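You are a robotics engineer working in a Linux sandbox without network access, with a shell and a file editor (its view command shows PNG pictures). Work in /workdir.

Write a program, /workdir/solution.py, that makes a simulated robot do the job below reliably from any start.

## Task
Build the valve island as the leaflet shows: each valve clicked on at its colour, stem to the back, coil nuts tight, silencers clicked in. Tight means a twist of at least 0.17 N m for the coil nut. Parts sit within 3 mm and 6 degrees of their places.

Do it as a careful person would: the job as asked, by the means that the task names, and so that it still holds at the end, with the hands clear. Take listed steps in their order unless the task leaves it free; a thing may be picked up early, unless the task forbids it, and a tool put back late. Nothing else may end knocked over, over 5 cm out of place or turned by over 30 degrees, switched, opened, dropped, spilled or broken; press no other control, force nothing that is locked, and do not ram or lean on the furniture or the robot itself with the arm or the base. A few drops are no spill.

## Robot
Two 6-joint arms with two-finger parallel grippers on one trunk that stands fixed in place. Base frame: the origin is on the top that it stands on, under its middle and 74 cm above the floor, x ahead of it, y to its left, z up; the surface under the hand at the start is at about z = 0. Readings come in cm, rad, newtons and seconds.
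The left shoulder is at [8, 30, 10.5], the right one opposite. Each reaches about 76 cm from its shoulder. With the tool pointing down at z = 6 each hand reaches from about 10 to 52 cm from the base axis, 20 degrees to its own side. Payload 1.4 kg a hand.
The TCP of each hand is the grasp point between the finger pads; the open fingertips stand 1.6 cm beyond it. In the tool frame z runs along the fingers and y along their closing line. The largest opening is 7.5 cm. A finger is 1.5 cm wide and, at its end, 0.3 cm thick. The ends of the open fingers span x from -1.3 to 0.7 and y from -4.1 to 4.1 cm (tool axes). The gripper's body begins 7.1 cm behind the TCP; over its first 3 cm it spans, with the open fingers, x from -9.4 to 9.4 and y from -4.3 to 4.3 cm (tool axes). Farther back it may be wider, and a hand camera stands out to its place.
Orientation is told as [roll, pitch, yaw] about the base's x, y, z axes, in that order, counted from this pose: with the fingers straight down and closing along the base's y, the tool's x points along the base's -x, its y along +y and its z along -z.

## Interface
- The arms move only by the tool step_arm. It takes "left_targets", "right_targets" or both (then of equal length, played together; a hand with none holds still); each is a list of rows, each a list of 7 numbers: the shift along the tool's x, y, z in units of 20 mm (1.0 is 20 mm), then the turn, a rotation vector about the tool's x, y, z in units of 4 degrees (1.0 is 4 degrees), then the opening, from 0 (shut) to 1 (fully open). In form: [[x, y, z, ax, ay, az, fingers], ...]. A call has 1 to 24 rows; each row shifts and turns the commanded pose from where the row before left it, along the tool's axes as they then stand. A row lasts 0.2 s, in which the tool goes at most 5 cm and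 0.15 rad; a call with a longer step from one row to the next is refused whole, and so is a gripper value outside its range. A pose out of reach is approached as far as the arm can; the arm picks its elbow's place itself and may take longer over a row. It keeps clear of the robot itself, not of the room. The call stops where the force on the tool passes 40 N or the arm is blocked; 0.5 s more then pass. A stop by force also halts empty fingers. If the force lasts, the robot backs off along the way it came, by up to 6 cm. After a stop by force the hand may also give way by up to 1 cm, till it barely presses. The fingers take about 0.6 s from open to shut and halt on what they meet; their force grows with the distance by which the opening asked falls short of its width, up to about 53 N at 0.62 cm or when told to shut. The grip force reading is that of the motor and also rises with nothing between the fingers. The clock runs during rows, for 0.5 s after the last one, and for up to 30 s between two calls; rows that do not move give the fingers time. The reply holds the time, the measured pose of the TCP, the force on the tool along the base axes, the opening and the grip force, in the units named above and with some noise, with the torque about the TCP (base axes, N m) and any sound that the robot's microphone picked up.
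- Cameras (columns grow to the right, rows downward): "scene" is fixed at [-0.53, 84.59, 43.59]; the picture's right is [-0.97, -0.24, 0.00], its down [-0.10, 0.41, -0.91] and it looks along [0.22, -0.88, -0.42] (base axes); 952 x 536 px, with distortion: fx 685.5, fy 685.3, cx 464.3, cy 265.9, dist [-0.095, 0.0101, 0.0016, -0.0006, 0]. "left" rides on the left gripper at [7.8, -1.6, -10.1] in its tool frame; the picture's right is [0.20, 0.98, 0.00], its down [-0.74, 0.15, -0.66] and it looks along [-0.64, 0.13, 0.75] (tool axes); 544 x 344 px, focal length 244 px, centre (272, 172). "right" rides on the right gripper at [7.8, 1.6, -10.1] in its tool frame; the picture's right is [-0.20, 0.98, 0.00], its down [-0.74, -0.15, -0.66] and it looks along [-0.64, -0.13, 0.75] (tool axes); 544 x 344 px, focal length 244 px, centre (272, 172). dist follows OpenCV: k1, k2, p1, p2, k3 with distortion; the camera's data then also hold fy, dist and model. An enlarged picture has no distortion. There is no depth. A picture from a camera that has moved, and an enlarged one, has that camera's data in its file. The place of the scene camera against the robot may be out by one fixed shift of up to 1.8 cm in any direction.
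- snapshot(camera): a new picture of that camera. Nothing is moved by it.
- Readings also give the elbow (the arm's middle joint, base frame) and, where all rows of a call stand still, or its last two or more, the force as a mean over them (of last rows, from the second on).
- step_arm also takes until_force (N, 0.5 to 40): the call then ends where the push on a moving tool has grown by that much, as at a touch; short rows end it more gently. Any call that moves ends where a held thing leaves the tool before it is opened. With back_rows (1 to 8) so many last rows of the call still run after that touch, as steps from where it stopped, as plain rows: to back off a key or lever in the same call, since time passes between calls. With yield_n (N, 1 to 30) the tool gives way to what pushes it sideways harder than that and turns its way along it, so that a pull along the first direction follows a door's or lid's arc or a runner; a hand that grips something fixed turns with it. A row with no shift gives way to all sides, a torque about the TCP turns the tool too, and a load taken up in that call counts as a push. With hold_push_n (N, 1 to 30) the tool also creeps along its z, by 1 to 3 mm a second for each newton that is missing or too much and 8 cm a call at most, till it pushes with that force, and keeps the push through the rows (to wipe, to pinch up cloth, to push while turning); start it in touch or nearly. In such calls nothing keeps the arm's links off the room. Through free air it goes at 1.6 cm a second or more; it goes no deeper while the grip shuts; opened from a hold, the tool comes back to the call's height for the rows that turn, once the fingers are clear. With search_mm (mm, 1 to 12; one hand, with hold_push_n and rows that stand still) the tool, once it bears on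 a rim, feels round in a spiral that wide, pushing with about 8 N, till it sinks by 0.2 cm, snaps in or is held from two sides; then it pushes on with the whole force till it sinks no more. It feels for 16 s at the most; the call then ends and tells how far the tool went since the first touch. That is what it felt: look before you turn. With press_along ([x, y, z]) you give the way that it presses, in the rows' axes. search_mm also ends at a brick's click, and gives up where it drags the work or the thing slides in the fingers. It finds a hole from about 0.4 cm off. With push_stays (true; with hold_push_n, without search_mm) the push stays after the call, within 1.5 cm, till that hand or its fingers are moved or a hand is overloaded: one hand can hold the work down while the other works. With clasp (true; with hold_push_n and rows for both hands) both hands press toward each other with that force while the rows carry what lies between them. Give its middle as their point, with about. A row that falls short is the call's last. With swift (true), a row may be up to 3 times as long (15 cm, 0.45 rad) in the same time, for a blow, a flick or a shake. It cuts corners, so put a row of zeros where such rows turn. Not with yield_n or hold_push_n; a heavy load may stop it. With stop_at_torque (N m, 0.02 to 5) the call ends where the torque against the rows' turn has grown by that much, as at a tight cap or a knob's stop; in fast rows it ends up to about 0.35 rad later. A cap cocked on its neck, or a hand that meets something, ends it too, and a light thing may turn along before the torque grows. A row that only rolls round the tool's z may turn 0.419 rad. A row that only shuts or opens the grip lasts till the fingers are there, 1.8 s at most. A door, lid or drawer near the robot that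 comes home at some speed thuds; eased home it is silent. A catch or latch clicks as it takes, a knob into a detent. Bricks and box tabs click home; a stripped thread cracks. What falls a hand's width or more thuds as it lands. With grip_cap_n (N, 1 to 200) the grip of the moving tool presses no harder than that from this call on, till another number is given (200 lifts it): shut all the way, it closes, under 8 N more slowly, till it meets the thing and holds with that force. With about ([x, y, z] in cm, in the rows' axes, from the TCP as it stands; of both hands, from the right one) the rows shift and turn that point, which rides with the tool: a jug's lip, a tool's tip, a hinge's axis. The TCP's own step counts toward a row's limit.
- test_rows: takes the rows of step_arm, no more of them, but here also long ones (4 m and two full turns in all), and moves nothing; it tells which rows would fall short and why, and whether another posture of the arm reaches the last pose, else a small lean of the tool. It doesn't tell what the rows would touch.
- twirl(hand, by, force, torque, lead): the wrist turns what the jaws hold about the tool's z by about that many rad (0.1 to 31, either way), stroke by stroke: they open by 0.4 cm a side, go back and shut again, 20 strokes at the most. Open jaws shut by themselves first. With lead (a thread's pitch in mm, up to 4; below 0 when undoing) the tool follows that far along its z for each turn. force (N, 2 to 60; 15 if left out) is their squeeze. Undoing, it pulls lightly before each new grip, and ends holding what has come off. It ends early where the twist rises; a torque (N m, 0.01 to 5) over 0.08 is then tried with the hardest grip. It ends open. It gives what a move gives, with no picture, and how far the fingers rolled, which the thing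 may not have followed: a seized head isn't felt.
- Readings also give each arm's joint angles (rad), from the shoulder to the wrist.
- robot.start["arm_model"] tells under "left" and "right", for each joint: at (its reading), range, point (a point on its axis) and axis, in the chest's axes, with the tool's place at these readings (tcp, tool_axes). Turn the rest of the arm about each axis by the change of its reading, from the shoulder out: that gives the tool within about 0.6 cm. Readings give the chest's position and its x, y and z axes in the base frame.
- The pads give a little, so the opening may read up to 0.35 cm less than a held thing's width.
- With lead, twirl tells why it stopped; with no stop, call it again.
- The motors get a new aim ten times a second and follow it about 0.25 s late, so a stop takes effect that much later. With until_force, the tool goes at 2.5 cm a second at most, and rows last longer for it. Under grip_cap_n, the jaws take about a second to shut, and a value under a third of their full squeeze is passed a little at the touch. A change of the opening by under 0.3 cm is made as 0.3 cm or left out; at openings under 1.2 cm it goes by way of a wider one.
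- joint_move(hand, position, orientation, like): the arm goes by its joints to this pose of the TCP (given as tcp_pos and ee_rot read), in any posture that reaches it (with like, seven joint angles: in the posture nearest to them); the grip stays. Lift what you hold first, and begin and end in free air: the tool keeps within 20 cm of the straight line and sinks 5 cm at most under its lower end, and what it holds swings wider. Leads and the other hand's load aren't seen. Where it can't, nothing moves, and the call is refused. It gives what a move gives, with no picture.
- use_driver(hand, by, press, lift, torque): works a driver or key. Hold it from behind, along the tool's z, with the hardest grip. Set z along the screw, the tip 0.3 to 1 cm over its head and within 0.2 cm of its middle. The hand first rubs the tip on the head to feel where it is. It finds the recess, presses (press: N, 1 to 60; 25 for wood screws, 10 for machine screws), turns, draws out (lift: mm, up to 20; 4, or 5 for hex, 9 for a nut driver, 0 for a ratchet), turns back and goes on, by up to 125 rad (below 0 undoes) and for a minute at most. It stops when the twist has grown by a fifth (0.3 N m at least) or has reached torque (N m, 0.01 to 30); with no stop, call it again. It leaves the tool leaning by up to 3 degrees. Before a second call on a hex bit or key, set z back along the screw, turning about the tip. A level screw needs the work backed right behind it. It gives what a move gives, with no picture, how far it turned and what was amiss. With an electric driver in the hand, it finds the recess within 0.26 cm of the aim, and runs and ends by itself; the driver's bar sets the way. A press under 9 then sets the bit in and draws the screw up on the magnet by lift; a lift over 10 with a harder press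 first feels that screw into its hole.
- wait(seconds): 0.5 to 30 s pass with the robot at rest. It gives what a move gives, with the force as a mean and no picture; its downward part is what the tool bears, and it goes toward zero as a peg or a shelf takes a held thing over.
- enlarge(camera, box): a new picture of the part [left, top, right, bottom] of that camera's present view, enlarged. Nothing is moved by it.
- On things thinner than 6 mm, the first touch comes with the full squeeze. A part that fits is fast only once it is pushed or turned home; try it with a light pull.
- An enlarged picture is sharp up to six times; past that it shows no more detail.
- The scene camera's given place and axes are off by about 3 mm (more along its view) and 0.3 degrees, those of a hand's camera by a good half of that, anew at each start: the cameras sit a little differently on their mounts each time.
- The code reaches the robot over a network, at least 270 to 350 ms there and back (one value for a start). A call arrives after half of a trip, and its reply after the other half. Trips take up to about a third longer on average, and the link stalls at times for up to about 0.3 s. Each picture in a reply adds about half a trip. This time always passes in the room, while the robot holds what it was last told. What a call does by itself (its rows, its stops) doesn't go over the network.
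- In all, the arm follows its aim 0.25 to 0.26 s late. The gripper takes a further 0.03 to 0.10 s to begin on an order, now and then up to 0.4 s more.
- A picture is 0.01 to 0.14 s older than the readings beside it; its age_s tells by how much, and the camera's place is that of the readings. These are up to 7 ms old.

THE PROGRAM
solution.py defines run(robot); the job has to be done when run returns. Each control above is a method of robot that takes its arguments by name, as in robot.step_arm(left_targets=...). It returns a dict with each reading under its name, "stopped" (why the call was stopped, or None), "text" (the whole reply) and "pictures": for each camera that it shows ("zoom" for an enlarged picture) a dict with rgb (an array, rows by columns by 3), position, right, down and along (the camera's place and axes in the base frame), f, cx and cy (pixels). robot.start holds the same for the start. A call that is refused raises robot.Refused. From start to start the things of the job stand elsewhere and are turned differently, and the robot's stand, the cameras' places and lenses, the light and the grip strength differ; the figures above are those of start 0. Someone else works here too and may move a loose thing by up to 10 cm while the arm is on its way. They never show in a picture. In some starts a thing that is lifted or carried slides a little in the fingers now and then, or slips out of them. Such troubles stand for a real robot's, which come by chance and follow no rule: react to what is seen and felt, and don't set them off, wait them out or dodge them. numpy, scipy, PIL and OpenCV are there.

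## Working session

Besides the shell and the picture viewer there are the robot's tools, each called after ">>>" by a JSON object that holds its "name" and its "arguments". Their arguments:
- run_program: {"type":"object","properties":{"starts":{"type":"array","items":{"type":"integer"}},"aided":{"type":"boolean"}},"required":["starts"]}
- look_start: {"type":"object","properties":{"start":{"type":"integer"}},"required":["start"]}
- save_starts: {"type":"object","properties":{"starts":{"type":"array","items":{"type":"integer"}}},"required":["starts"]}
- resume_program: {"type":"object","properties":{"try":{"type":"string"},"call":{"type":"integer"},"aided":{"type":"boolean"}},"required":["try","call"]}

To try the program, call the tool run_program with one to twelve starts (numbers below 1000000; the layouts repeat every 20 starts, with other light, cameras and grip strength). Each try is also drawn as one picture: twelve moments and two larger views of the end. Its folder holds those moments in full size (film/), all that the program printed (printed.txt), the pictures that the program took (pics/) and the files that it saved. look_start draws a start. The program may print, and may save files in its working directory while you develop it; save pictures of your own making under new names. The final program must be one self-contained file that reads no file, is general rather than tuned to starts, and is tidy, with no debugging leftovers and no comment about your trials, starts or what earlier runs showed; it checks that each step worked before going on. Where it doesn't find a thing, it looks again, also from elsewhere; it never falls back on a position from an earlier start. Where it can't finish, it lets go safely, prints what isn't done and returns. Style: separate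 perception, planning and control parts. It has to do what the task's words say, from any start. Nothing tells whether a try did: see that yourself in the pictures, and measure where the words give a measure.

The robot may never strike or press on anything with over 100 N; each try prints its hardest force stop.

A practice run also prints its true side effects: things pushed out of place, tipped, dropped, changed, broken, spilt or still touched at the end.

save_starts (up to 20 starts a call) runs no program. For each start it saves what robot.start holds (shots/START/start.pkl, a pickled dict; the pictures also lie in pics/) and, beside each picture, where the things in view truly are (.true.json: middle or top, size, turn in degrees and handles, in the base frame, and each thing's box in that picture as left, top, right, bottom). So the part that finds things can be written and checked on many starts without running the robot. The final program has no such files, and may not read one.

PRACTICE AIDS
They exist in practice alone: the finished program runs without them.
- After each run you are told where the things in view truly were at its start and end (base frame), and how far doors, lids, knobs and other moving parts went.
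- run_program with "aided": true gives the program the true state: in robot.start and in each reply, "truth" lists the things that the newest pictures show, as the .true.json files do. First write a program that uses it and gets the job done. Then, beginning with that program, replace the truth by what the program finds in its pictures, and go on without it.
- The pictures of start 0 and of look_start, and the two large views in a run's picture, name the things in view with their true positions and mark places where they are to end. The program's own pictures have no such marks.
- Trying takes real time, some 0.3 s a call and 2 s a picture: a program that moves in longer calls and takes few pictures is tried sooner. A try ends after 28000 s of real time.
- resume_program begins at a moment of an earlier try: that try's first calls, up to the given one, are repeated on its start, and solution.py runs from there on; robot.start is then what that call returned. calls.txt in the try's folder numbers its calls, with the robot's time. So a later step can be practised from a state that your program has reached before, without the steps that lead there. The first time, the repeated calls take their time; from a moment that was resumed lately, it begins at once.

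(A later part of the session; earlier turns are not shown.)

```bash
cd /workdir; cat src/i_skills.py; cat src/e_scene.py
```

```text
# ======================================================================================
# Control: looking, travelling, taking and setting down
# ======================================================================================

SURVEY = np.array([[0.5, -0.3, 1.9, 1.4, 2.3, -1.8], [0.5, 0, 1.7, 1.3, 1.1, 1.8], [0.2, 0, 1.7, 1.3, 0.9, 1.6],
                   [0, -0.3, 1.9, 1.4, 1.2, 1.3], [-0.5, 0, 1.5, 1.3, 1.3, 1.3], [-0.6, -0.1, 1.7, 1.4, 1.1, 1.8]])
RISEN = np.array([0, 0, 1.55, 1.35, 1.57, 0])
TRAVEL_SPEED, EMPTY, SLIPPED = 3.5, 0.6, 0.45
FIRM_GRIP, SOFT_GRIP = 200, 14


class Worker:
    """The two arms with their cameras. One arm works at a time; the other is parked."""

    def __init__(self, robot):
        self.robot, self.calibration = robot, Calibration(robot.start)
        self.scene, self.random = Scene(self.calibration), np.random.default_rng(0)
        self.arms = {hand: Arm(robot, hand, self.calibration) for hand in HANDS}
        self.lenses = {hand: lens_of(robot.start["pictures"][hand]) for hand in HANDS}
        self.arm, self.balance, self.held = self.arms[HANDS[0]], {}, None

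    def room(self, without=None):
        return Room(self.scene, self.arm.hand, {hand: arm.q for hand, arm in self.arms.items()}, without)

    def shoot(self, points=None):
        """Takes a picture; if points are given, one that is enlarged round them."""
        hand = self.arm.hand
        if points is None:
            picture = self.robot.snapshot(camera=hand)["pictures"][hand]
        else:
            box = zoom_box(self.lenses[hand], moved(inverse(self.calibration.camera(hand, self.arm.q)), points))
            picture = self.robot.enlarge(camera=hand, box=box)["pictures"]["zoom"]
        shot = Shot(picture, hand, self.arm.width, self.calibration, self.balance.get(hand))
        if points is None:
            self.balance[hand] = shot.view.balance
        keep(shot, picture)  #dev
        return shot

    def use(self, hand):
        if hand != self.arm.hand:
            self.park()
            self.arm = self.arms[hand]

    def park(self):
        if np.abs(self.arm.q - PARKED).max() > 0.1:
            self.travel(PARKED)

    def travel(self, q, opening=None):
        """Takes the arm to a posture by a free route. The fingers change their opening once they are there."""
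        arm = self.arm
        load = None if self.held is None else moved(self.held.grip, self.held.kind.shape.skin)
        arm.get_in_step()
        arm.trim = np.eye(4)
        path = self.room().route(arm.q, q, max(arm.width, opening or 0), load)
        if path is None:
            arm.chain.barred.append(q)
            raise Barred("no free route")
        arm.follow(path, TRAVEL_SPEED, rest=1, test=True)
        if opening not in (None, arm.opening):
            arm.fingers(opening)

    def hover(self, hand, tool, rise, opening=None):
        """Takes a hand to a height above a tool pose."""
        self.use(hand)
        self.travel(self.calibration.leaning_posture(hand, shifted(tool, rise * Z)), opening)

    def rise(self, height):
        self.arm.line(shifted(self.arm.pose, height * Z), 1.0, rest=1, free=False)

    def look_at(self, points, distance, normals=None):
        """Takes a picture of points from the best viewpoint of either hand. Returns None if there is none."""
        views = []
        for hand, arm in self.arms.items():
            room = Room(self.scene, hand, dict.fromkeys(HANDS, PARKED))
            views.append((*room.viewpoint(arm.q, points, distance, self.random, normals), hand))
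        _, q, hand = max(views, key=lambda view: view[0])
        if q is None:
            return None
        self.use(hand)
        self.travel(q, SHUT)
        shot = self.shoot()
        self.scene.sight_manifold(shot)
        return shot

    def measure_fingers(self):
        """Learns how each camera sits against its open fingers; from another posture if they do not show well."""
        for self.arm in self.arms.values():
            if not self.scene.sight_fingers(self.shoot()):
                self.arm.get_in_step()
                self.arm.follow(RISEN[None], TRAVEL_SPEED, rest=1)
                self.scene.sight_fingers(self.shoot())

    def _tour(self, postures, via):
        """Takes a picture in each posture; the arm comes and goes by way of another, and ends parked."""
        self.arm.opening = SHUT
        self.arm.get_in_step()
        self.arm.follow(via[None], TRAVEL_SPEED)
        for q in postures:
            self.arm.follow(q[None], TRAVEL_SPEED, rest=1)
            yield self.shoot()
        self.arm.follow(np.array([via, PARKED]), TRAVEL_SPEED)

    def survey(self, jitter, hands):
        """Looks over the table with both hands, calibrates at least so many on the manifold, and finds the parts."""
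        scene, shots = self.scene, {}
        for hand, self.arm in self.arms.items():
            shots[hand] = list(self._tour(SURVEY + jitter * self.random.uniform(-1, 1, SURVEY.shape), RISEN))
        found = [hand for hand in HANDS if scene.find_manifold(shots[hand])]
        if not found:
            raise Trouble("the manifold was not found")
        for shot in sum((shots[hand] for hand in found), []):
            if shot.sighted is None:
                scene.sight_manifold(shot)
        for hand in sorted(HANDS, key=found.count):
            self.arm = self.arms[hand]
            for shot in self._tour(manifold_views(scene, hand), READY):
                shots[hand].append(shot)
                if hand in found:
                    scene.sight_manifold(shot)
                elif scene.find_manifold([shot]):
                    found.append(hand)
        if len(found) < hands:
            raise Trouble("the manifold was not seen by both hands")
        shots = sum((shots[hand] for hand in found), [])
        log("survey", found, [s.sighted is not None for s in shots])  #dev
        scene.take_stock(shots)

    def find(self, kind):
        """Looks for a part that is missing, from ever new places."""
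        scene, missing, shots = self.scene, self.scene.missing(kind), []
        near, fallen = scene.last_seen.pop(kind, (None, False))
        for place, centre in search_places(scene, near):
            shot = self.look_at(place + CROSS * (7, 7, 0), 25)
            if shot is not None:
                shots = [shot] + shots[:2]
                scene.search(shots, [kind], centre, fallen)
                log("find", kind.name, place, missing, scene.missing(kind))  #dev
                if scene.missing(kind) < missing:
                    scene.carve(shots)
                    return
        scene.last_seen[kind] = (near, True)
        raise Trouble("a %s was not found" % kind.name)

    def look_round(self, parts):
        """Looks again at parts and at the room round them, from two places each."""
        for part in parts:
            points, side = part.middle + CROSS * (4, 4, 0), self.random.uniform(-1, 1, 3) * (1, 1, 0)
            shots = [self.look_at(points, 20, unit(Z + way)[None]) for way in (side, -side)]
            self.scene.search(list(filter(None, shots)))
            self.scene.carve(filter(None, shots))
            self.locate(part)

    def read_label(self, coil, measure):
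        """Measures a coil from its sides until it is plain which of them has the label, or until it gives up."""
        for _ in range(6):
            if coil.label_known:
                return
            sides = coil.pose @ CUBE[coil.label >= min(-1.5, coil.label.max() - 1.2)]
            sides = sides[sides[:, 2, 0] < 0.7]
            if self.look_at((sides @ (-1.41, 0, COIL_HEIGHT / 2, 1))[:, :3], 15, -sides[:, :3, 0]):
                measure(coil)
            log("label", coil.label[:4], math.degrees(math.atan2(coil.pose[1, 0], coil.pose[0, 0])) - 90, truth_of(coil))  #dev

    def locate(self, part):
        """Finds the pose of a part under the hand. The height at which it seems to rest tells the hand's own height."""
        shape = part.kind.shape
        shot = self.shoot(moved(part.pose, shape.middle + (shape.reach + 1.5) * CROSS))
        others = self.scene.surroundings(shot, part)
        fit = fit_part(shot, shape, part.pose, resting_doubt(part.pose, 0.4, 6 * DEG, 0.3, DEG), others)
        sag = moved(fit.pose, part.kind.body)[2] - part.middle[2]
        if part.mishaps or fit.quality < GOOD_PART:
            leaning = fit_leaning(shot, part.kind, part.pose, others)
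            log("leaning %.2f %.2f" % (fit.quality, leaning.quality), to_step(leaning.pose @ inverse(fit.pose))[3:] / DEG)  #dev
            if leaning.quality > max(fit.quality, GOOD_PART) + 0.08:
                fit, sag = leaning, 0.0
        show(shot, fit, part.kind.name)  #dev
        if fit.quality < GOOD_PART:
            log("locate failed %.2f %.2f" % (fit.quality, fit.share), part.middle, truth_of(part))  #dev
            self.scene.forget(part, part.middle, part.mishaps > 0)
            raise Trouble("the %s is not where it was" % part.kind.name)
        shot.correct(-sag * Z)
        self.arm.trim_by(shot)
        part.pose, part.quality = shifted(fit.pose, -sag * Z), fit.quality
        if part.kind is COIL:
            part.weigh_label(shot, self.scene.surroundings(shot, part))

    def _opening(self, part, tool, width):
        """The widest opening for which there is room round a grasp."""
        room, q = self.room(part), self.calibration.posture(self.arm.hand, tool)[None]
        openings = np.minimum(width + np.array([2.0, 1.5, 1.1, LEAST_GAP]), FULL_OPENING)
        clear = np.array([room.around(q, opening)[0, 0] for opening in openings])
        return openings[np.argmax(clear >= min(0.35, clear.max() - 0.05))]

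    def take(self, move):
        """Goes over a part, makes sure of where it is, grips it and lifts it."""
        self.use(move.hand)
        arm, part = self.arm, move.part
        rise, grasp = rise_over(part.kind, part.pose), inverse(part.pose) @ move.tool
        self.hover(move.hand, move.tool, rise, self._opening(part, move.tool, move.width))
        self.locate(part)
        tool = nearest_tool(part.kind, part.pose, inverse(grasp), move.tool)
        log("take", part.kind.name, move.hand, "shift", (tool - move.tool)[:3, 3], "tilt %d" % math.degrees(math.acos(-tool[2, 2])), "open %.1f" % arm.opening, "sag %.2f" % -arm.trim[2, 3], "q %.2f" % part.quality, truth_of(part), "->", move.place.y)  #dev
        if separation(tool, move.tool)[0] > 0.8 or separation(tool, move.tool)[1] > 12 * DEG:
            raise Trouble("the %s has moved" % part.kind.name)
        overlap = moved(part.pose, part.kind.shape.corners)[:, 2].max() - moved(tool, FINGER_TIP * Z)[2]
        gap = arm.opening - move.width
        for height in (rise, overlap + 0.6) if gap < 1.3 else (rise,):
            arm.line(shifted(tool, height * Z), test=True)
            arm.settle(shifted(tool, height * Z), gap / 6, tries=3, worst=0.6)
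        arm.line(tool, 1.0, rest=1, test=True)
        arm.settle(tool, 0.15, tries=5, vertical=0.5)
        sink = max(0, OVERLAP - 0.1 - overlap) + 0.15 * min(part.mishaps, 2)
        if sink > 0:
            arm.line(shifted(tool, -sink * Z), 0.3, rest=1, free=False)
        miss = (arm.pose - tool)[:3, 3]  #dev
        arm.fingers(0, SOFT_GRIP if part.kind is GASKET else FIRM_GRIP)
        log("  at grasp", miss, "width", arm.width, move.width, arm.reply[arm.hand + "_grasp_force"])  #dev
        if abs(arm.width - move.width + 0.1) > 0.4:
            part.upset()
            raise Trouble("the %s was not gripped well" % part.kind.name)
        part.grip, part.width, self.held = inverse(grasp), arm.width, part
        part.needs_regrasp = part.kind is COIL and not part.label_known
        self.rise(rise)
        self.see_grip()

    def see_grip(self, shot=None):
        """Measures how the held part sits in the fingers."""
        part, shape = self.held, self.held.kind.shape
        if abs(self.arm.width - part.width) > SLIPPED:
            raise Trouble("the %s has slipped" % part.kind.name)
        shot = shot or self.shoot(moved(self.arm.pose @ part.grip, shape.middle + 1.3 * shape.reach * CROSS))
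        part.grip = self.scene.fit_held(shot, part)

    def release(self, pose, rise, seat=None):
        """Lets go of the held part, which then lies at a pose or on a seat, and rises."""
        arm, part = self.arm, self.held
        arm.relax()
        arm.fingers(min(self._opening(part, arm.pose, arm.width), arm.width + LET_GO))
        part.pose, part.seat, part.grip, self.held = pose, seat, None, None
        self.rise(rise)

    def set_down(self, move):
        self.hover(move.hand, move.put, move.place.rise)
        self.see_grip()
        tool = nearest_tool(self.held.kind, move.place.pose, self.held.grip, move.put)
        self.arm.line(shifted(tool, -0.15 * Z), 0.8, rest=1, free=False, test=True)
        self.release(move.place.settled, move.place.rise)

    def lay_down(self):
        """Gets rid of the held part without dropping it."""
        move = plan_lay_down(self.scene, self.held, self.arm.hand, self.arm.pose, self.random)
        if move is None:
            raise Trouble("there is no room to lay the %s down" % self.held.kind.name)
        self.set_down(move)
        self.scene.forget(move.part, move.part.middle, True)

    def recover(self):
        """After trouble: notes a part that has slipped, frees empty fingers and gets into free air."""
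        arm, part = self.arm, self.held
        if part is not None:
            arm.fingers(0)
            if arm.width < EMPTY:
                self.held = None
                self.scene.forget(part, moved(arm.pose @ part.grip, part.kind.body), True)
        elif arm.opening < SHUT:
            arm.fingers(arm.width + 1.2)
        if self.room().clearance(arm.q, arm.width)[0] < 0.8:
            self._back_off()
        arm.get_in_step()
        if self.held is not None and abs(arm.width - part.width) > SLIPPED:
            part.grip, part.width = self.scene.fit_slid(self.shoot(), part), arm.width
            self.lay_down()
        elif self.held is not None:
            self.see_grip()

    def _back_off(self):
        """Rises into free air; in one hop, and also to a side, if the robot itself is in the way."""
        arm, room = self.arm, self.room()
        least = min(0, room.joint_margin(arm.pose, 0))
        if room.joint_margin(arm.pose, 3.5) >= least:
            with contextlib.suppress(Trouble):
                arm.line(shifted(arm.pose, 3.5 * Z), 1.0, rest=1, free=False, test=True)
                return
        for shift in 3.5 * Z + 2.5 * np.array([0 * X, X, -X, Y, -Y]):
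            if room.joint_margin(shifted(arm.pose, shift), 0) >= least:
                with contextlib.suppress(Trouble):
                    arm.hop(shift)
                    return


# ======================================================================================
# Perception: the scene as it is known from all pictures
# ======================================================================================
< truncated lines 296-405 >
...K, self.rack)])

    def bodies(self, without=None):
        """The known things, but for the table and for what is held."""
        return self.fixtures() + [(p.kind.shape, p.pose) for p in self.parts if p is not without and p.grip is None]

    def surroundings(self, shot, without=None):
        """Everything that shows in a shot, but for one part."""
        held = [(p.kind.shape, shot.tool @ p.grip) for p in self.parts if p.grip is not None and p is not without]
        return shot.hand_bodies() + self.bodies(without) + held + [(TABLE, np.eye(4))]

    def loose(self, kind):
        return [p for p in self.parts if p.kind is kind and not p.mounted]

    def missing(self, kind):
        return NEEDED[kind] - sum(p.kind is kind for p in self.parts)

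    def forget(self, part, place, fallen):
        """Notes that a part is lost near a place."""
        self.parts.remove(part)
        self.last_seen[part.kind] = (place, fallen)

    def fit_held(self, shot, part):
        """A held part's pose in the tool's frame: near where it was, unless it fits clearly better farther off."""
        def fitted(swung, shift, swing, turn):
            grip = frame(PAD, about(1, swung * DEG)) @ frame(-PAD) @ part.grip
            lever = adjoint(inverse(grip))
            doubt = lever @ spread((shift, 0.12, shift), np.array([turn, swing, turn]) * DEG) @ lever.T
            return fit_part(shot, part.kind.shape, shot.tool @ grip, doubt, others)

        def worth(fit):
            """A fit counts for less if it explains less of the picture than the best so far."""
            return fit.quality * min(1, fit.area / (best.area + 1)) ** 3

        others = self.surroundings(shot, part)
        best = fitted(0, 0.15, 1.5, 0.8)
        for starts, ranges, gain in (([0], (0.4, 7, 1.5), 0.04), ([0], (0.9, 16, 3), 0.04),
                                     ([20, -20, 40, -40, 60, -60], (0.6, 9, 2), 0.08)):
            if ranges[0] < 0.5 or best.quality < 0.74:
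                fit = max((fitted(swung, *ranges) for swung in starts), key=worth)
                best = fit if worth(fit) > best.quality + gain else best
        log("  grip", "q %.2f share %.2f" % (best.quality, best.share), to_step(inverse(shot.tool) @ best.pose @ inverse(part.grip)) * (1, 1, 1, 57, 57, 57))  #dev
        show(shot, best, part.kind.name)  #dev
        return inverse(shot.tool) @ best.pose if best.quality > FAIR_PART else part.grip

    def fit_slid(self, shot, part):
        """The pose in the tool's frame of a part that has slid down in the fingers and hangs by some other piece."""
        others = self.surroundings(shot, part)
        starts = [shifted(shot.tool @ part.grip, -drop * Z) for drop in range(4)]
        fit = max((fit_leaning(shot, part.kind, start, others) for start in starts), key=lambda fit: fit.quality)
        show(shot, fit, part.kind.name)  #dev
        log("  slid", "q %.2f" % fit.quality, truth_of(part, fit.pose))  #dev
        return inverse(shot.tool) @ (fit.pose if fit.quality > FAIR_PART else shifted(shot.tool @ part.grip, -1.5 * Z))

    def fit_seated(self, shot, part):
        """Fits a part that has been let go at a seat: on its guides, unless it fits clearly better off them."""
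        def fitted(turn, doubt):
            return fit_part(shot, part.kind.shape, seat @ frame(0.2 * Z, about(2, turn * DEG)), doubt, others)

        seat, others = self.manifold @ part.kind.seated(part.seat), self.surroundings(shot, part)
        on_guides = spread((0.04, 0.04, 0.35), (DEG, DEG, 3 * DEG))
        guided, loose = fitted(0, on_guides), fitted(0, spread((0.4, 0.4, 0.5), 7 * DEG))
        if part.kind is COIL and guided.quality < 0.65:
            spun = max((fitted(turn, on_guides) for turn in range(-40, 41, 10) if turn), key=lambda fit: fit.quality)
            guided = spun if spun.quality > guided.quality + 0.1 else guided
        fit = loose if loose.quality > guided.quality + 0.06 else guided
        show(shot, fit, part.kind.name)  #dev
        log("  off seat", part.kind.name, "q %.2f %.2f share %.2f" % (guided.quality, loose.quality, fit.share), to_step(inverse(seat) @ fit.pose) * (1, 1, 1, 57, 57, 57), truth_of(part, fit.pose))  #dev
        fit.quality *= fit.share > 0.3
        return fit

    def off_seat(self, shot, part, fit):
        """Takes in a fit of a part at a seat. Returns the part's step from the seat."""
        if part.kind is COIL:
            part.pose = min(fit.pose @ CUBE, key=lambda pose: separation(pose, part.pose)[1])
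            part.weigh_label(shot, self.surroundings(shot, part))
        else:
            part.pose = fit.pose
        return self.step_from_seat(part)

    def step_from_seat(self, part):
        step = to_step(inverse(self.manifold @ part.kind.seated(part.seat)) @ part.pose)
        return step * (1, 1, 1, 1, 1, not part.kind.round)

    def sight_fingers(self, shot):
        """Fits the hand's own open fingers, and learns from that how its camera sits. Tells whether they were seen."""
        lever = adjoint(self.calibration.mount(shot.hand))
        doubt = lever @ spread((0.25, 0.25, 0.5), 0.5 * DEG) @ lever.T
        fit = fit_model(shot.view, shot.camera, finger_outline(shot.width), shot.tool, doubt, [])
        show(shot, fit, "fingers")  #dev
        log("fingers", shot.hand, "q %.2f" % fit.quality, to_step(inverse(shot.tool) @ fit.pose) * (1, 1, 1, 57, 57, 57))  #dev
        if fit.quality > GOOD_FINGERS:
            self.calibration.learn_mount(shot.hand, inverse(shot.camera) @ fit.pose, fit.covariance)
        return fit.quality > GOOD_FINGERS

    def find_manifold(self, shots):
        """Looks for the manifold by its tabs and takes in the best sight of it."""
        lever = adjoint(frame((-3.4, 0, DECK)))
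        doubt, sights = lever @ spread((0.3, 0.3, 0.8), (4 * DEG, 4 * DEG, 2 * DEG)) @ lever.T, []
        for shot in shots:
            others = shot.hand_bodies() + [(TABLE, np.eye(4))]
            for pose, order in manifold_guesses(shot):
                if self.colours in (None, order):
                    fit = fit_model(shot.view, shot.camera, manifold_shape(order), pose, doubt, others)
                    if fit.quality > GOOD_MANIFOLD and fit.count > 100:
                        sights.append((fit.quality * math.sqrt(fit.count), fit, shot, order))
        if not sights:
            return False
        _, fit, shot, order = max(sights, key=lambda sight: sight[0])
        if self.colours is None:
            self.colours, self.manifold_shape = order, manifold_shape(order)
            self.calibration.state[:3] = *fit.pose[:2, 3], math.atan2(fit.pose[1, 0], fit.pose[0, 0])
        self._learn(shot, fit)
        return True

    def sight_manifold(self, shot):
        """Fits the manifold where it is expected, and learns from that where the camera is."""
        doubt = 6 * self.calibration.doubt(shot.hand, shot.q)
        island, members = self.manifold_shape, [self.manifold_shape]
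        for part in self.parts:
            if part.firm and part.kind in VALVES.values():
                island = island.joined(part.kind.shape, part.kind.seated(part.seat))
                members.append(part.kind.shape)
        others = [body for body in self.surroundings(shot) if body[0] not in members]
        fit = fit_model(shot.view, shot.camera, island, self.manifold, doubt, others)
        show(shot, fit)  #dev
        if fit.quality > GOOD_MANIFOLD and fit.count > 80:
            self._learn(shot, fit)
        return shot.sighted is not None

    def _learn(self, shot, fit):
        seen, before = inverse(shot.camera) @ fit.pose, self.manifold
        self.calibration.learn(shot.hand, shot.q, seen, fit.covariance)
        shot.sighted = self.calibration.blend(shot.hand, shot.q, seen, fit.covariance)
        for part in self.parts:
            if part.firm:
                part.pose = self.manifold @ inverse(before) @ part.pose

    def _ways(self, kind, shot, place, fallen):
        """The ways in which a part that is seen at a place may rest, each with the height of what carries it."""
        at_rack = kind is GASKET if self.rack is None else self._off_rack(place) < 2.5
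        levels = {0.0}
        if fallen:
            firm = [(p.kind.shape, p.pose) for p in self.parts if p.mounted] + self.fixtures()
            for height, offset in itertools.product((1.5, 3.5, 7), (0 * X, X, -X, Y, -Y)):
                depth = cast(firm, shot.on_level(shot.pixels(place), height)[0] + offset + 10 * Z, -Z[None])[0][0]
                levels |= {round(height + 10 - depth, 1)} if 9.5 < depth < 12.5 else set()
        ways = {(n, level) for n in range(len(kind.rests) if fallen else kind.usual) for level in levels}
        if kind is SILENCER or (kind is GASKET and at_rack):
            ways.discard((0, 0.0))
        if at_rack and kind.stored:
            ways.add((0, kind.stored))
        return sorted(ways)

    def _judge(self, kind, pose, shots):
        """Fits a guess in the first shot and checks it in the two others that show it best."""
        def fitted(shot, start, shift, yaw):
            return fit_part(shot, kind.shape, start, resting_doubt(start, shift, yaw), self.surroundings(shot))

        fits = [fitted(shots[0], pose, 0.25, 7 * DEG)]
        pose, middle = fits[0].pose, moved(fits[0].pose, kind.body)
        if fits[0].quality < 0.7 * GOOD_PART or fits[0].share < 0.5:
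            return 0.0, pose
        corners = moved(pose, kind.shape.solids[0].corners)
        showing = [s for s in shots[1:] if s.sees(corners).mean() > 0.8]
        showing.sort(key=lambda s: np.linalg.norm(s.camera[:3, 3] - middle))
        fits += [fit for fit in (fitted(s, pose, 0.2, 4 * DEG) for s in showing[:2]) if fit.share > 0.6]
        places = np.array([moved(fit.pose, kind.body) for fit in fits])
        qualities = np.array([fit.quality for fit in fits])
        mean = np.average(places, axis=0, weights=qualities ** 2 + 1e-9)
        scatter = np.linalg.norm(places - mean, axis=1).mean()
        return (qualities.mean() + qualities.max()) / 2 - 0.3 * max(0, scatter - 0.12), shifted(pose, mean - middle)

    def identify(self, kinds, place, shots, fallen):
        """The part that best explains a patch of colour in the first shot, or None."""
        others, found = self.surroundings(shots[0])[:-1], []
        for kind in kinds:
            for pose, way in resting_guesses(shots[0], kind, place, self._ways(kind, shots[0], place, fallen), others):
                quality, pose = self._judge(kind, pose, shots)
                found.append(Part(kind, pose, quality - (way >= kind.usual) * (0.22 if kind is NUT else 0.04)))
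        best = max(found, key=lambda part: part.quality, default=None)
        return best if best and best.quality > GOOD_PART else None

    def search(self, shots, wanted=tuple(NEEDED), near=None, fallen=False):
        """Looks in shots for the wanted parts that are missing: in the work zone, or round a place."""
        hidden = [shot.covered(self.surroundings(shot), but=("mat", "white", "deck", "mirror")) for shot in shots]
        for colour in dict.fromkeys(kind.colour for kind in wanted if self.missing(kind) > 0):
            kinds = [kind for kind in NEEDED if kind.colour == colour]
            seeds = [(shot, place) for shot, mask in zip(shots, hidden) for look in LOOKS.get(colour, [colour])
                     for place in patches(shot, look, mask) if self._may_lie_at(place, near)]
            seeds.sort(key=lambda seed: np.linalg.norm(seed[0].camera[:3, 3] - seed[1]))
            found, refused = [], []
            for shot, place in seeds:
                ray = unit(place - shot.camera[:3, 3])[None]
                if (np.isfinite(cast([(p.kind.shape, p.pose) for p in found], shot.camera[:3, 3], ray)[0][0])
                        or sum(np.linalg.norm(place - other) < 2 for other in refused) >= 4):
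                    continue
                part = self.identify(kinds, place, [shot] + [s for s in shots if s is not shot], fallen)
                if part and self._has_room(part):
                    found.append(part)
                else:
                    refused.append(place)
            for part in sorted(found, key=lambda p: -p.quality):
                if self.missing(part.kind) > 0 and self._has_room(part):
                    part.mishaps = int(fallen)
                    self.parts.append(part)
                    for shot in shots if part.kind is COIL else ():
                        part.weigh_label(shot, self.surroundings(shot, part))

    def _has_room(self, part):
        """Whether the core of a part that was found lies outside all known things."""
        body, corners = part.kind.body, part.kind.shape.solids[0].corners
        core = moved(part.pose, np.vstack([body, (body + corners) / 2]))
        return all(shape.distance(moved(inverse(pose), core)).min() > -0.05 for shape, pose in self.bodies())

    def _may_lie_at(self, place, near):
        """Whether one of the job's parts may be at a place: in the work zone, or where the mat has been bare."""
        x, y, _ = moved(inverse(self.manifold), place)
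        ours = (abs(y) < WORK_ZONE and x < 29) or self.clutter.distance(place[None])[0] > 0.5
        return ours and np.linalg.norm(place[:2]) > 5 and (near is None or np.linalg.norm(place - near) < 16)

    def _find_rack(self, shots):
        """Fits the rack under the gaskets that it holds, and drops those that it turns out not to hold."""
        sights, raised = [], [p for p in self.loose(GASKET) if p.pose[2, 3] > 1]
        for gasket, post in itertools.product(raised, POSTS):
            pose = frame(gasket.pose[:3, 3] * (1, 1, 0), self.manifold[:3, :3]) @ frame(-Y * post)
            for shot in sorted(shots, key=lambda s: -s.sees(moved(pose, RACK.skin[::10])).mean())[:2]:
                doubt = resting_doubt(pose, 0.3, 2 * DEG)
                fit = fit_model(shot.view, shot.camera, RACK, pose, doubt, self.surroundings(shot))
                sights.append((fit.quality * math.sqrt(fit.count), fit.quality, fit.pose))
        _, quality, pose = max(sights, key=lambda sight: sight[0], default=(0, 0, None))
        if quality > 0.45:
            self.rack = pose
            self.parts = [p for p in self.parts if p not in raised or self._off_rack(p.middle) < 0.7]

    def _off_rack(self, place):
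        return RACK.distance(moved(inverse(self.rack), place[None]))[0]

    def take_stock(self, shots):
        """Finds the rack and the parts in shots of the whole table, and notes what else stands on it."""
        self.search(shots, [GASKET])
        self._find_rack(shots)
        for _ in range(2):
            self.search(shots)
        self.carve(shots)

    def carve(self, shots):
        for shot in shots:
            held = [(p.kind.shape, shot.tool @ p.grip) for p in self.parts if p.grip is not None]
            self.clutter.carve(shot, self.bodies(), held)
```

```bash
cd /workdir; cat src/j_fitting.py; cat dev/rb.sh dev/sum.sh; cat dev/e20.py
```

```text
# ======================================================================================
# Control: mounting parts on the manifold, and tightening the nuts
# ======================================================================================

NUDGES = 0.15 * np.array([0 * X, 0 * X, X, -X, Y, -Y])
SEAT_SHIFT, SEAT_TURN, COIL_TURN = 0.22, 4 * DEG, 5.2 * DEG
PLACE_SHIFT, PLACE_TURN = 0.3, 6 * DEG
STRADDLE, WIDE_OF_COIL, WIDE_OF_NUT = 1.8, 4.4, 5.2
RUNNING_GRIP, TURNING_SPEED = 25, 3.4
THREAD_PITCH, SLID_DOWN, FREE_TURNS, MOST_TURNS, SLACK_STEPS = 0.1, 0.28, 5.3, 10, 40


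class TwistGauge:
    """Tells from the wrist's torque, less what it reads while the nut runs free, whether the nut seats and is tight."""

    SEATING, TIGHT = 0.13, 0.32

    def __init__(self):
        self.idle, self.firm, self.patience = [0.1], [0.0, 0.0], 0

    def note(self, reading):
        twist = reading - np.median(self.idle)
        if self.seating:
            self.firm.append(twist)
        elif twist < self.SEATING:
            self.idle.append(reading)
        self.patience = 8 if twist > self.SEATING else max(0, self.patience - 1)

    @property
    def seating(self):
        return self.patience > 0

    @property
    def tight(self):
        return np.mean(sorted(self.firm)[-2:]) > self.TIGHT


class Fitter(Worker):
    """A worker that also mounts parts."""

    def __init__(self, robot):
        super().__init__(robot)
        self.gauges, self.squarings = collections.defaultdict(TwistGauge), collections.Counter()

    def _sighted_shot(self, points):
        """A picture in which the manifold has been sighted, if possible one enlarged round points; or None."""
        for zoom in (points, None):
            shot = self.shoot(zoom)
            if self.scene.sight_manifold(shot):
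                return shot
        return None

    def see_island(self, seat, more=()):
        """Measures the hand against the manifold, from a picture round a seat."""
        shot = self._sighted_shot(np.vstack([moved(seat, CROSS * (4, 7, 3)), *more]))
        if shot is None:
            raise Trouble("the manifold was not seen")
        self.arm.trim_by(shot)
        return shot

    def _see_held_at(self, y):
        part, grip = self.held, self.held.grip
        corners = moved(self.arm.pose @ grip, part.kind.shape.corners)
        self.see_grip(self.see_island(seat_pose(self.scene, part.kind, y), corners))
        if angle_between(grip[:3, 2], part.grip[:3, 2]) > 14 * DEG:
            raise Trouble("the %s has swung in the fingers" % part.kind.name)

    def _goal(self, y, above, nudge=0):
        """The tool's pose that has the held part over its seat."""
        kind = self.held.kind
        return shifted(nearest_tool(kind, seat_pose(self.scene, kind, y, above), self.held.grip, self.arm.pose), nudge)

    def _height(self, y):
        """How far the held part is above its seat."""
        return (self.arm.pose @ self.held.grip - seat_pose(self.scene, self.held.kind, y))[2, 3]

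    def _click(self, tool, point, most):
        """Presses ever harder at a point of the tool. Tells whether a click was heard."""
        for force in np.arange(10, most + 1, 3):
            try:
                self.arm.press(tool, -force * Z, point)
            except Trouble:
                if not self.arm.clicked:
                    raise
            log("   push", force, (self.arm.pose - tool)[:3, 3], self.arm.reply[self.arm.hand + "_ft_force"], self.arm.clicked)  #dev
            if self.arm.clicked or (self.arm.pose - tool)[2, 3] < -0.3:
                break
        return self.arm.clicked

    def _lower(self, y, nudge):
        """Lines the held part up with its pins, stem or hole, and lowers it with a light push."""
        arm, entry = self.arm, self.held.kind.seat.entry
        self._see_held_at(y)
        if self._height(y) < entry:
            self.rise(entry + 0.6 - self._height(y))
        arm.line(self._goal(y, entry + 0.35, nudge), 0.8, rest=1)
        arm.settle(self._goal(y, entry + 0.35, nudge), 0.06, tries=3, worst=0.8)
        self._see_held_at(y)
        log("  over", err(self, arm, seat_pose(self.scene, self.held.kind, y)), truth_of(self.held, arm.pose @ self.held.grip))  #dev
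        arm.settle(self._goal(y, entry + 0.35, nudge), 0.06, tries=4)
        arm.line(self._goal(y, entry - 0.5, nudge), 0.3, free=False)
        arm.press(self._goal(y, entry - 0.5), -4 * Z, self.held.grip[:3, 3])
        log("  entered", err(self, arm, seat_pose(self.scene, self.held.kind, y)), arm.reply[arm.hand + "_ft_force"])  #dev

    def _drive(self, y):
        """Takes a lowered part as far home as its grip can. Tells whether it is on its guides."""
        arm, part, kind = self.arm, self.held, self.held.kind
        if self._height(y) > kind.seat.entry - 0.1:
            return False
        if kind is NUT:
            return self._start_thread(y)
        if kind.seat.push:
            if self._click(self._goal(y, 0), part.grip[:3, 3], 22):
                return True
            self._see_held_at(y)
        for height in (kind.seat.entry - 1.3, 0) if kind is COIL else ():
            if self._height(y) < height + 2.9:
                arm.line(self._goal(y, height), 0.5, free=False)
                arm.press(self._goal(y, height), -3 * Z, part.grip[:3, 3])
        return self._height(y) < kind.seat.caught

    def mount(self, move):
        """Puts the held part on its seat and lets go; a nut is only started on its thread."""
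        arm, part, y, kind = self.arm, self.held, move.place.y, self.held.kind
        self.hover(arm.hand, plan_nut_entry(self.scene, move) if kind is NUT else move.put, move.place.rise)
        arm.clicked = False
        for nudge in NUDGES:
            self._lower(y, nudge)
            if self._drive(y):
                break
            arm.relax()
            self.rise(1)
        else:
            part.needs_regrasp = True
            raise Trouble("the %s does not go on" % kind.name)
        part.home = arm.clicked or not kind.seat.push
        self.release(seat_pose(self.scene, kind, y), rise_over(kind, np.eye(4)) + 0.5, y)

    def secure(self, part):
        """Looks whether a part sits on its seat, presses it down if it is not home, and notes how it is left."""
        for presses_left in (2, 1, 0):
            off = self.inspect(part)
            if off is None:
                self.scene.forget(part, part.middle, True)
                raise Trouble("the %s is not on its seat" % part.kind.name)
            if part.home and np.abs(off[:2]).max() < 0.4 and off[2] < SEAT_SHIFT and np.abs(off[3:]).max() < SEAT_TURN:
                part.firm, part.pose = True, seat_pose(self.scene, part.kind, part.seat)
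                return
            if not presses_left or np.abs(off[:2]).max() > 0.4 or abs(off[5]) > SEAT_TURN:
                break
            self.press_down(part)
        part.seat = None
        part.upset()
        raise Trouble("the %s does not sit well" % part.kind.name)

    def inspect(self, part):
        """A part's small step from its seat, seen from where the hand is or from elsewhere; None if it is not there."""
        seat, off, best = seat_pose(self.scene, part.kind, part.seat), None, FAIR_PART
        for attempt in range(3):
            if attempt:
                self.look_at(moved(seat, part.kind.shape.solids[0].corners), 17)
            shot = self._sighted_shot(moved(seat, CROSS * (4, 7, 4)))
            fit = shot and self.scene.fit_seated(shot, part)
            if fit and fit.quality > best:
                off, best = self.scene.off_seat(shot, part, fit), fit.quality
            if best > GOOD_PART:
                break
        return off

    def review(self):
        """Looks at the parts that show on the island, and more closely at any that seems amiss. Returns the faults."""
        def in_place(part, off):
            if off is not None and part.kind is COIL:
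                return abs(off[5]) < PLACE_TURN
            return off is not None and np.linalg.norm(off[:3]) < PLACE_SHIFT and np.linalg.norm(off[3:]) < PLACE_TURN

        scene = self.scene
        doubtful = [part for part in scene.parts if part.mounted and part.kind is not GASKET]
        for coil in (part for part in doubtful if part.kind is COIL):
            coil.doubt_label()
        front = [(-1.5, y, z) for y in PORTS + STATIONS for z in (5, 9)]
        shot = self.look_at(moved(scene.manifold, front), 22, -X[None])
        for part in list(doubtful) if shot and shot.sighted is not None else ():
            fit = scene.fit_seated(shot, part)
            if fit.quality > GOOD_PART and in_place(part, scene.off_seat(shot, part, fit)):
                doubtful.remove(part)
        return ["a %s does not seem to be in its place" % part.kind.name
                for part in doubtful if not in_place(part, self.inspect(part))]

    def _come_down(self, part, tip, above, opening, yaw_step, turn=0.0):
        """Brings the fingertips to some way above a height on a seated part, which may be turned on its seat.

        Returns the tool's pose for that height and no turn.
        """
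        hand, tool = plan_upright(self.scene, part, tip, opening, yaw_step, turn)
        if hand is None:
            raise Trouble("the %s cannot be reached on its seat" % part.kind.name)
        seat, approach = seat_pose(self.scene, part.kind, part.seat), frame(-above * Z, about(2, -turn))
        self.hover(hand, tool @ approach, rise_over(part.kind, np.eye(4)), opening)
        self.see_island(seat)
        tool = seat_pose(self.scene, part.kind, part.seat) @ inverse(seat) @ tool
        self.arm.line(tool @ approach, 1.0, rest=1)
        self.arm.settle(tool @ approach, 0.1, tries=3)
        return tool

    def press_down(self, part):
        """Presses on the top of a part with the fingertips."""
        kind = part.kind
        top, proud = kind.shape.solids[0].corners[:, 2].max(), part.pose[2, 3] - kind.seat.z
        tool = self._come_down(part, top, proud + 0.5, *((SHUT, 30 * DEG) if kind.round else (STRADDLE, HALF)))
        arm = self.arm
        arm.line(tool, 0.3, free=False)
        if kind.seat.push:
            arm.clicked = False
            self._click(tool, FINGER_TIP * Z, kind.seat.push)
        else:
            arm.press(tool, -5 * Z, FINGER_TIP * Z)
        part.home = True
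        arm.relax()
        self.rise(rise_over(kind, np.eye(4)))

    def _coil_turn(self, coil):
        """How far a coil has turned on its stem. A quarter turn shows by its label alone, so that is read anew."""
        coil.doubt_label()
        self.inspect(coil)
        self.read_label(coil, self.inspect)
        turn = self.scene.step_from_seat(coil)[5]
        coil.pose = seat_pose(self.scene, COIL, coil.seat) @ frame(R=about(2, turn))
        log("coil turn", turn / DEG, coil.label[:4], truth_of(coil))  #dev
        return turn

    def square_up(self, coil, error):
        """Turns back a coil that has crept round its stem by an angle; a large one takes two grips."""
        last = np.sign(error) * QUARTER
        for turn in (error,) if abs(error) < 110 * DEG else (error - last, last):
            tool = self._come_down(coil, 1.6, 0, WIDE_OF_COIL, QUARTER, turn)
            self.arm.fingers(0, FIRM_GRIP)
            self.arm.line(tool, 0.5, rest=1, free=False)
            self.arm.relax()
            self.arm.fingers(WIDE_OF_COIL)
            coil.pose = coil.pose @ frame(R=about(2, -turn))
            self.rise(rise_over(COIL, np.eye(4)))

    def _start_thread(self, y):
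        """Gives the held nut a first stroke, leaning on it lightly. Tells whether it then sits on its stem."""
        arm, nut = self.arm, self.held
        tools = plan_first_stroke(self.scene, arm.hand, y, self._goal(y, self._height(y)))
        arm.relax()
        arm.fingers(0, RUNNING_GRIP)
        arm.follow(arm.posture(frame(-0.25 * Z) @ tools), TURNING_SPEED, free=False)
        self._see_held_at(y)
        off = (inverse(seat_pose(self.scene, NUT, y)) @ arm.pose @ nut.grip)[:3, 3]
        log("  started", len(tools), off, truth_of(nut, arm.pose @ nut.grip))  #dev
        nut.turns, centred = len(tools) * STROKE_STEP / FULL, np.linalg.norm(off[:2]) < 0.6
        if centred and SLID_DOWN < off[2] < NUT.seat.caught or self._holds_against_pull():
            return True
        arm.follow(arm.posture(frame(1.5 * Z) @ tools[::-1]), TURNING_SPEED, free=False)
        if centred and off[2] <= SLID_DOWN:
            nut.grip = nut.grip @ frame(NUT_HEIGHT * Z, about(0, HALF))
            nut.pose = arm.pose @ nut.grip
            nut.upset()
            raise Trouble("a coil nut finds no thread, so it must be upside down")
        return False

    def _holds_against_pull(self):
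        """Tries the held part with a light pull."""
        height = self.arm.pose[2, 3]
        self.rise(1.2)
        return self.arm.pose[2, 3] < height + 0.45

    def _round_nut(self, nut, yaws, lift=0.0):
        """Tool poses for a grip on a nut, at the height to which it has come down."""
        return upright_tools(seat_pose(self.scene, NUT, nut.seat, max(0, nut.proud - 0.1)), NUT_GRIP + lift, yaws)

    def _turn(self, nut, yaws, lift, **options):
        self.arm.follow(self.arm.posture(self._round_nut(nut, yaws, lift)), TURNING_SPEED, **options)

    def _fingertips(self, nut):
        """Where the fingertips are, from the middle of the top of a nut's coil."""
        return moved(inverse(seat_pose(self.scene, NUT, nut.seat)) @ self.arm.pose, FINGER_TIP * Z)

    def _grip_nut(self, nut, yaw, force):
        self.arm.settle(self._round_nut(nut, [yaw])[0], 0.22, tries=8, vertical=1.0, worst=0.32)
        self.arm.fingers(0, force)
        if abs(self.arm.width - 2.25) > 0.35:
            raise Trouble("the nut was not gripped well")

    def _stroke(self, nut, yaws):
        """Grips the nut and turns it clockwise: lightly while it runs, and in small firm steps once it seats.

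        The stroke ends early if the fingertips sink towards the coil. Returns the yaws that were passed.
        """
        arm, gauge, done = self.arm, self.gauges[nut], 1
        self._grip_nut(nut, yaws[0], FIRM_GRIP if gauge.seating else RUNNING_GRIP)
        while done < len(yaws) and not gauge.tight:
            seating = gauge.seating
            step = yaws[done:][:1 if seating else 12 if nut.turns > FREE_TURNS else 46]
            self._turn(nut, step, -0.05, free=False)
            turns = len(step) * STROKE_STEP / FULL
            done, nut.turns, nut.proud = done + len(step), nut.turns + turns, nut.proud - turns * THREAD_PITCH
            gauge.note(arm.twist)
            log("   twist %.2f" % arm.twist, gauge.seating, "%.2f" % nut.turns, "lead %.3f" % (arm.chain.backward(arm.aim) - arm.q)[5], arm.width, self._fingertips(nut))  #dev
            if self._fingertips(nut)[2] < 0.15:
                break
            if gauge.seating != seating:
                arm.fingers(0, FIRM_GRIP if gauge.seating else RUNNING_GRIP)
        if gauge.seating:
            arm.relax()
        arm.fingers(WIDE_OF_NUT)
        return yaws[:done]

    def _measure_nut(self, nut):
        off = self.inspect(nut)
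        if off is None or np.abs(off[:2]).max() > 0.5:
            self.scene.forget(nut, nut.middle, True)
            raise Trouble("a coil nut is not on its stem")
        nut.proud = max(0, off[2])
        nut.pose = seat_pose(self.scene, NUT, nut.seat, nut.proud)

    def _straddle(self, nut, end):
        """Brings open fingers round a nut, at one end of the longest stroke. Returns the stroke's yaws."""
        hand, yaws = plan_strokes(self.scene, nut.seat)
        if len(yaws) < 8:
            raise Trouble("no hand can turn a coil nut")
        self.hover(hand, self._round_nut(nut, yaws)[end], 2.5, WIDE_OF_NUT)
        self.see_island(seat_pose(self.scene, NUT, nut.seat))
        self.arm.line(self._round_nut(nut, yaws, 0.1)[end], 0.8, rest=1)
        return yaws

    def _run_down(self, nut):
        """Turns a nut stroke by stroke until its twist is well over what is asked."""
        yaws, limit = self._straddle(nut, 0), nut.turns + MOST_TURNS
        while True:
            passed = self._stroke(nut, yaws)
            if self.gauges[nut].tight or nut.turns > limit:
                break
            self._turn(nut, passed[::-1], 0.1, rest=1)
        self.rise(2.5)
        log("tighten", self.arm.hand, len(yaws), self.gauges[nut].tight, np.array(self.gauges[nut].firm), nut.turns)  #dev

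    def _slacken(self, nut):
        """Undoes a nut just enough to free its coil, in small steps; gives up if the fingers roll off it."""
        yaws = self._straddle(nut, -1)[::-1][:SLACK_STEPS]
        self._grip_nut(nut, yaws[0], FIRM_GRIP)
        del self.gauges[nut]
        for yaw in yaws[1:]:
            self._turn(nut, [yaw], 0, free=False)
            nut.turns -= STROKE_STEP / FULL
            log("   slack %.2f" % self.arm.twist, "lead %.3f" % (self.arm.chain.backward(self.arm.aim) - self.arm.q)[5], self.arm.width, self._fingertips(nut))  #dev
            if np.linalg.norm(self._fingertips(nut)[:2]) > 0.5:
                break
        self.arm.relax()
        self.arm.fingers(WIDE_OF_NUT)
        self.rise(2.5)

    def tighten(self, nut):
        """Tightens a nut, and checks that it is down and that its coil has stayed square."""
        self._measure_nut(nut)
        if not self.gauges[nut].tight:
            self._run_down(nut)
            self._measure_nut(nut)
        if nut.proud > SEAT_SHIFT and self.gauges[nut].tight:
            self.press_down(nut)
            self._measure_nut(nut)
        if nut.proud > SEAT_SHIFT or not self.gauges[nut].tight:
            del self.gauges[nut]
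            raise Trouble("a coil nut is not tight")
        coil = next(part for part in self.scene.parts if part.kind is COIL and part.seat == nut.seat)
        turn = self._coil_turn(coil)
        if abs(turn) > COIL_TURN and self.squarings[coil] < 3:
            self.squarings[coil] += 1
            self._slacken(nut)
            self.square_up(coil, turn)
            raise Trouble("a coil has turned on its stem")
        nut.firm = True
#!/bin/bash
# rb.sh run state extra.py : build a resuming program
cd /workdir;d=$(ls -d runs/$1*|head -1)
python - $d/state_$2.pkl <<'P' > /tmp/state.py
import sys,zlib,base64,pickle
b=open(sys.argv[1],'rb').read();print('import zlib,base64\nSTATE_DATA=zlib.decompress(base64.b64decode(%r))'%base64.b64encode(zlib.compress(b)));print(sys.argv[1],'call',pickle.loads(b)['calls'],file=sys.stderr)
P
dev/build.sh dev/logp.py /tmp/state.py dev/$3
#!/bin/bash
# sum.sh run : troubles of each start
for d in /workdir/runs/$1*; do echo "== $(basename $d): $(tail -1 $d/printed.txt | cut -c1-200) | $(grep END $d/log.txt | cut -c1-60)"; grep -E "TROUBLE|STOPPED|thud|TEXT.*reach" $d/log.txt | grep -v "every row" | cut -c1-170 | head -${2:-12}; done
def prepare(job):
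    f=job.fitter
    for p in job.scene.parts:
        if p.kind is NUT: p.firm=False; f.gauges[p].firm=[0.5,0.5]
    i=3+15*HANDS.index(f.arm.hand)+9
    f.calibration.covariance[i:i+3,i:i+3]+=np.diag([0.1,0.1,0.3])**2
    f.calibration.covariance[i-3:i,i-3:i]+=np.eye(3)*0.3**2
    f.arm.fingers(7.5); f.scene.sight_fingers(f.shoot())
    job.steps=lambda:[(NUT,STATIONS)]
```

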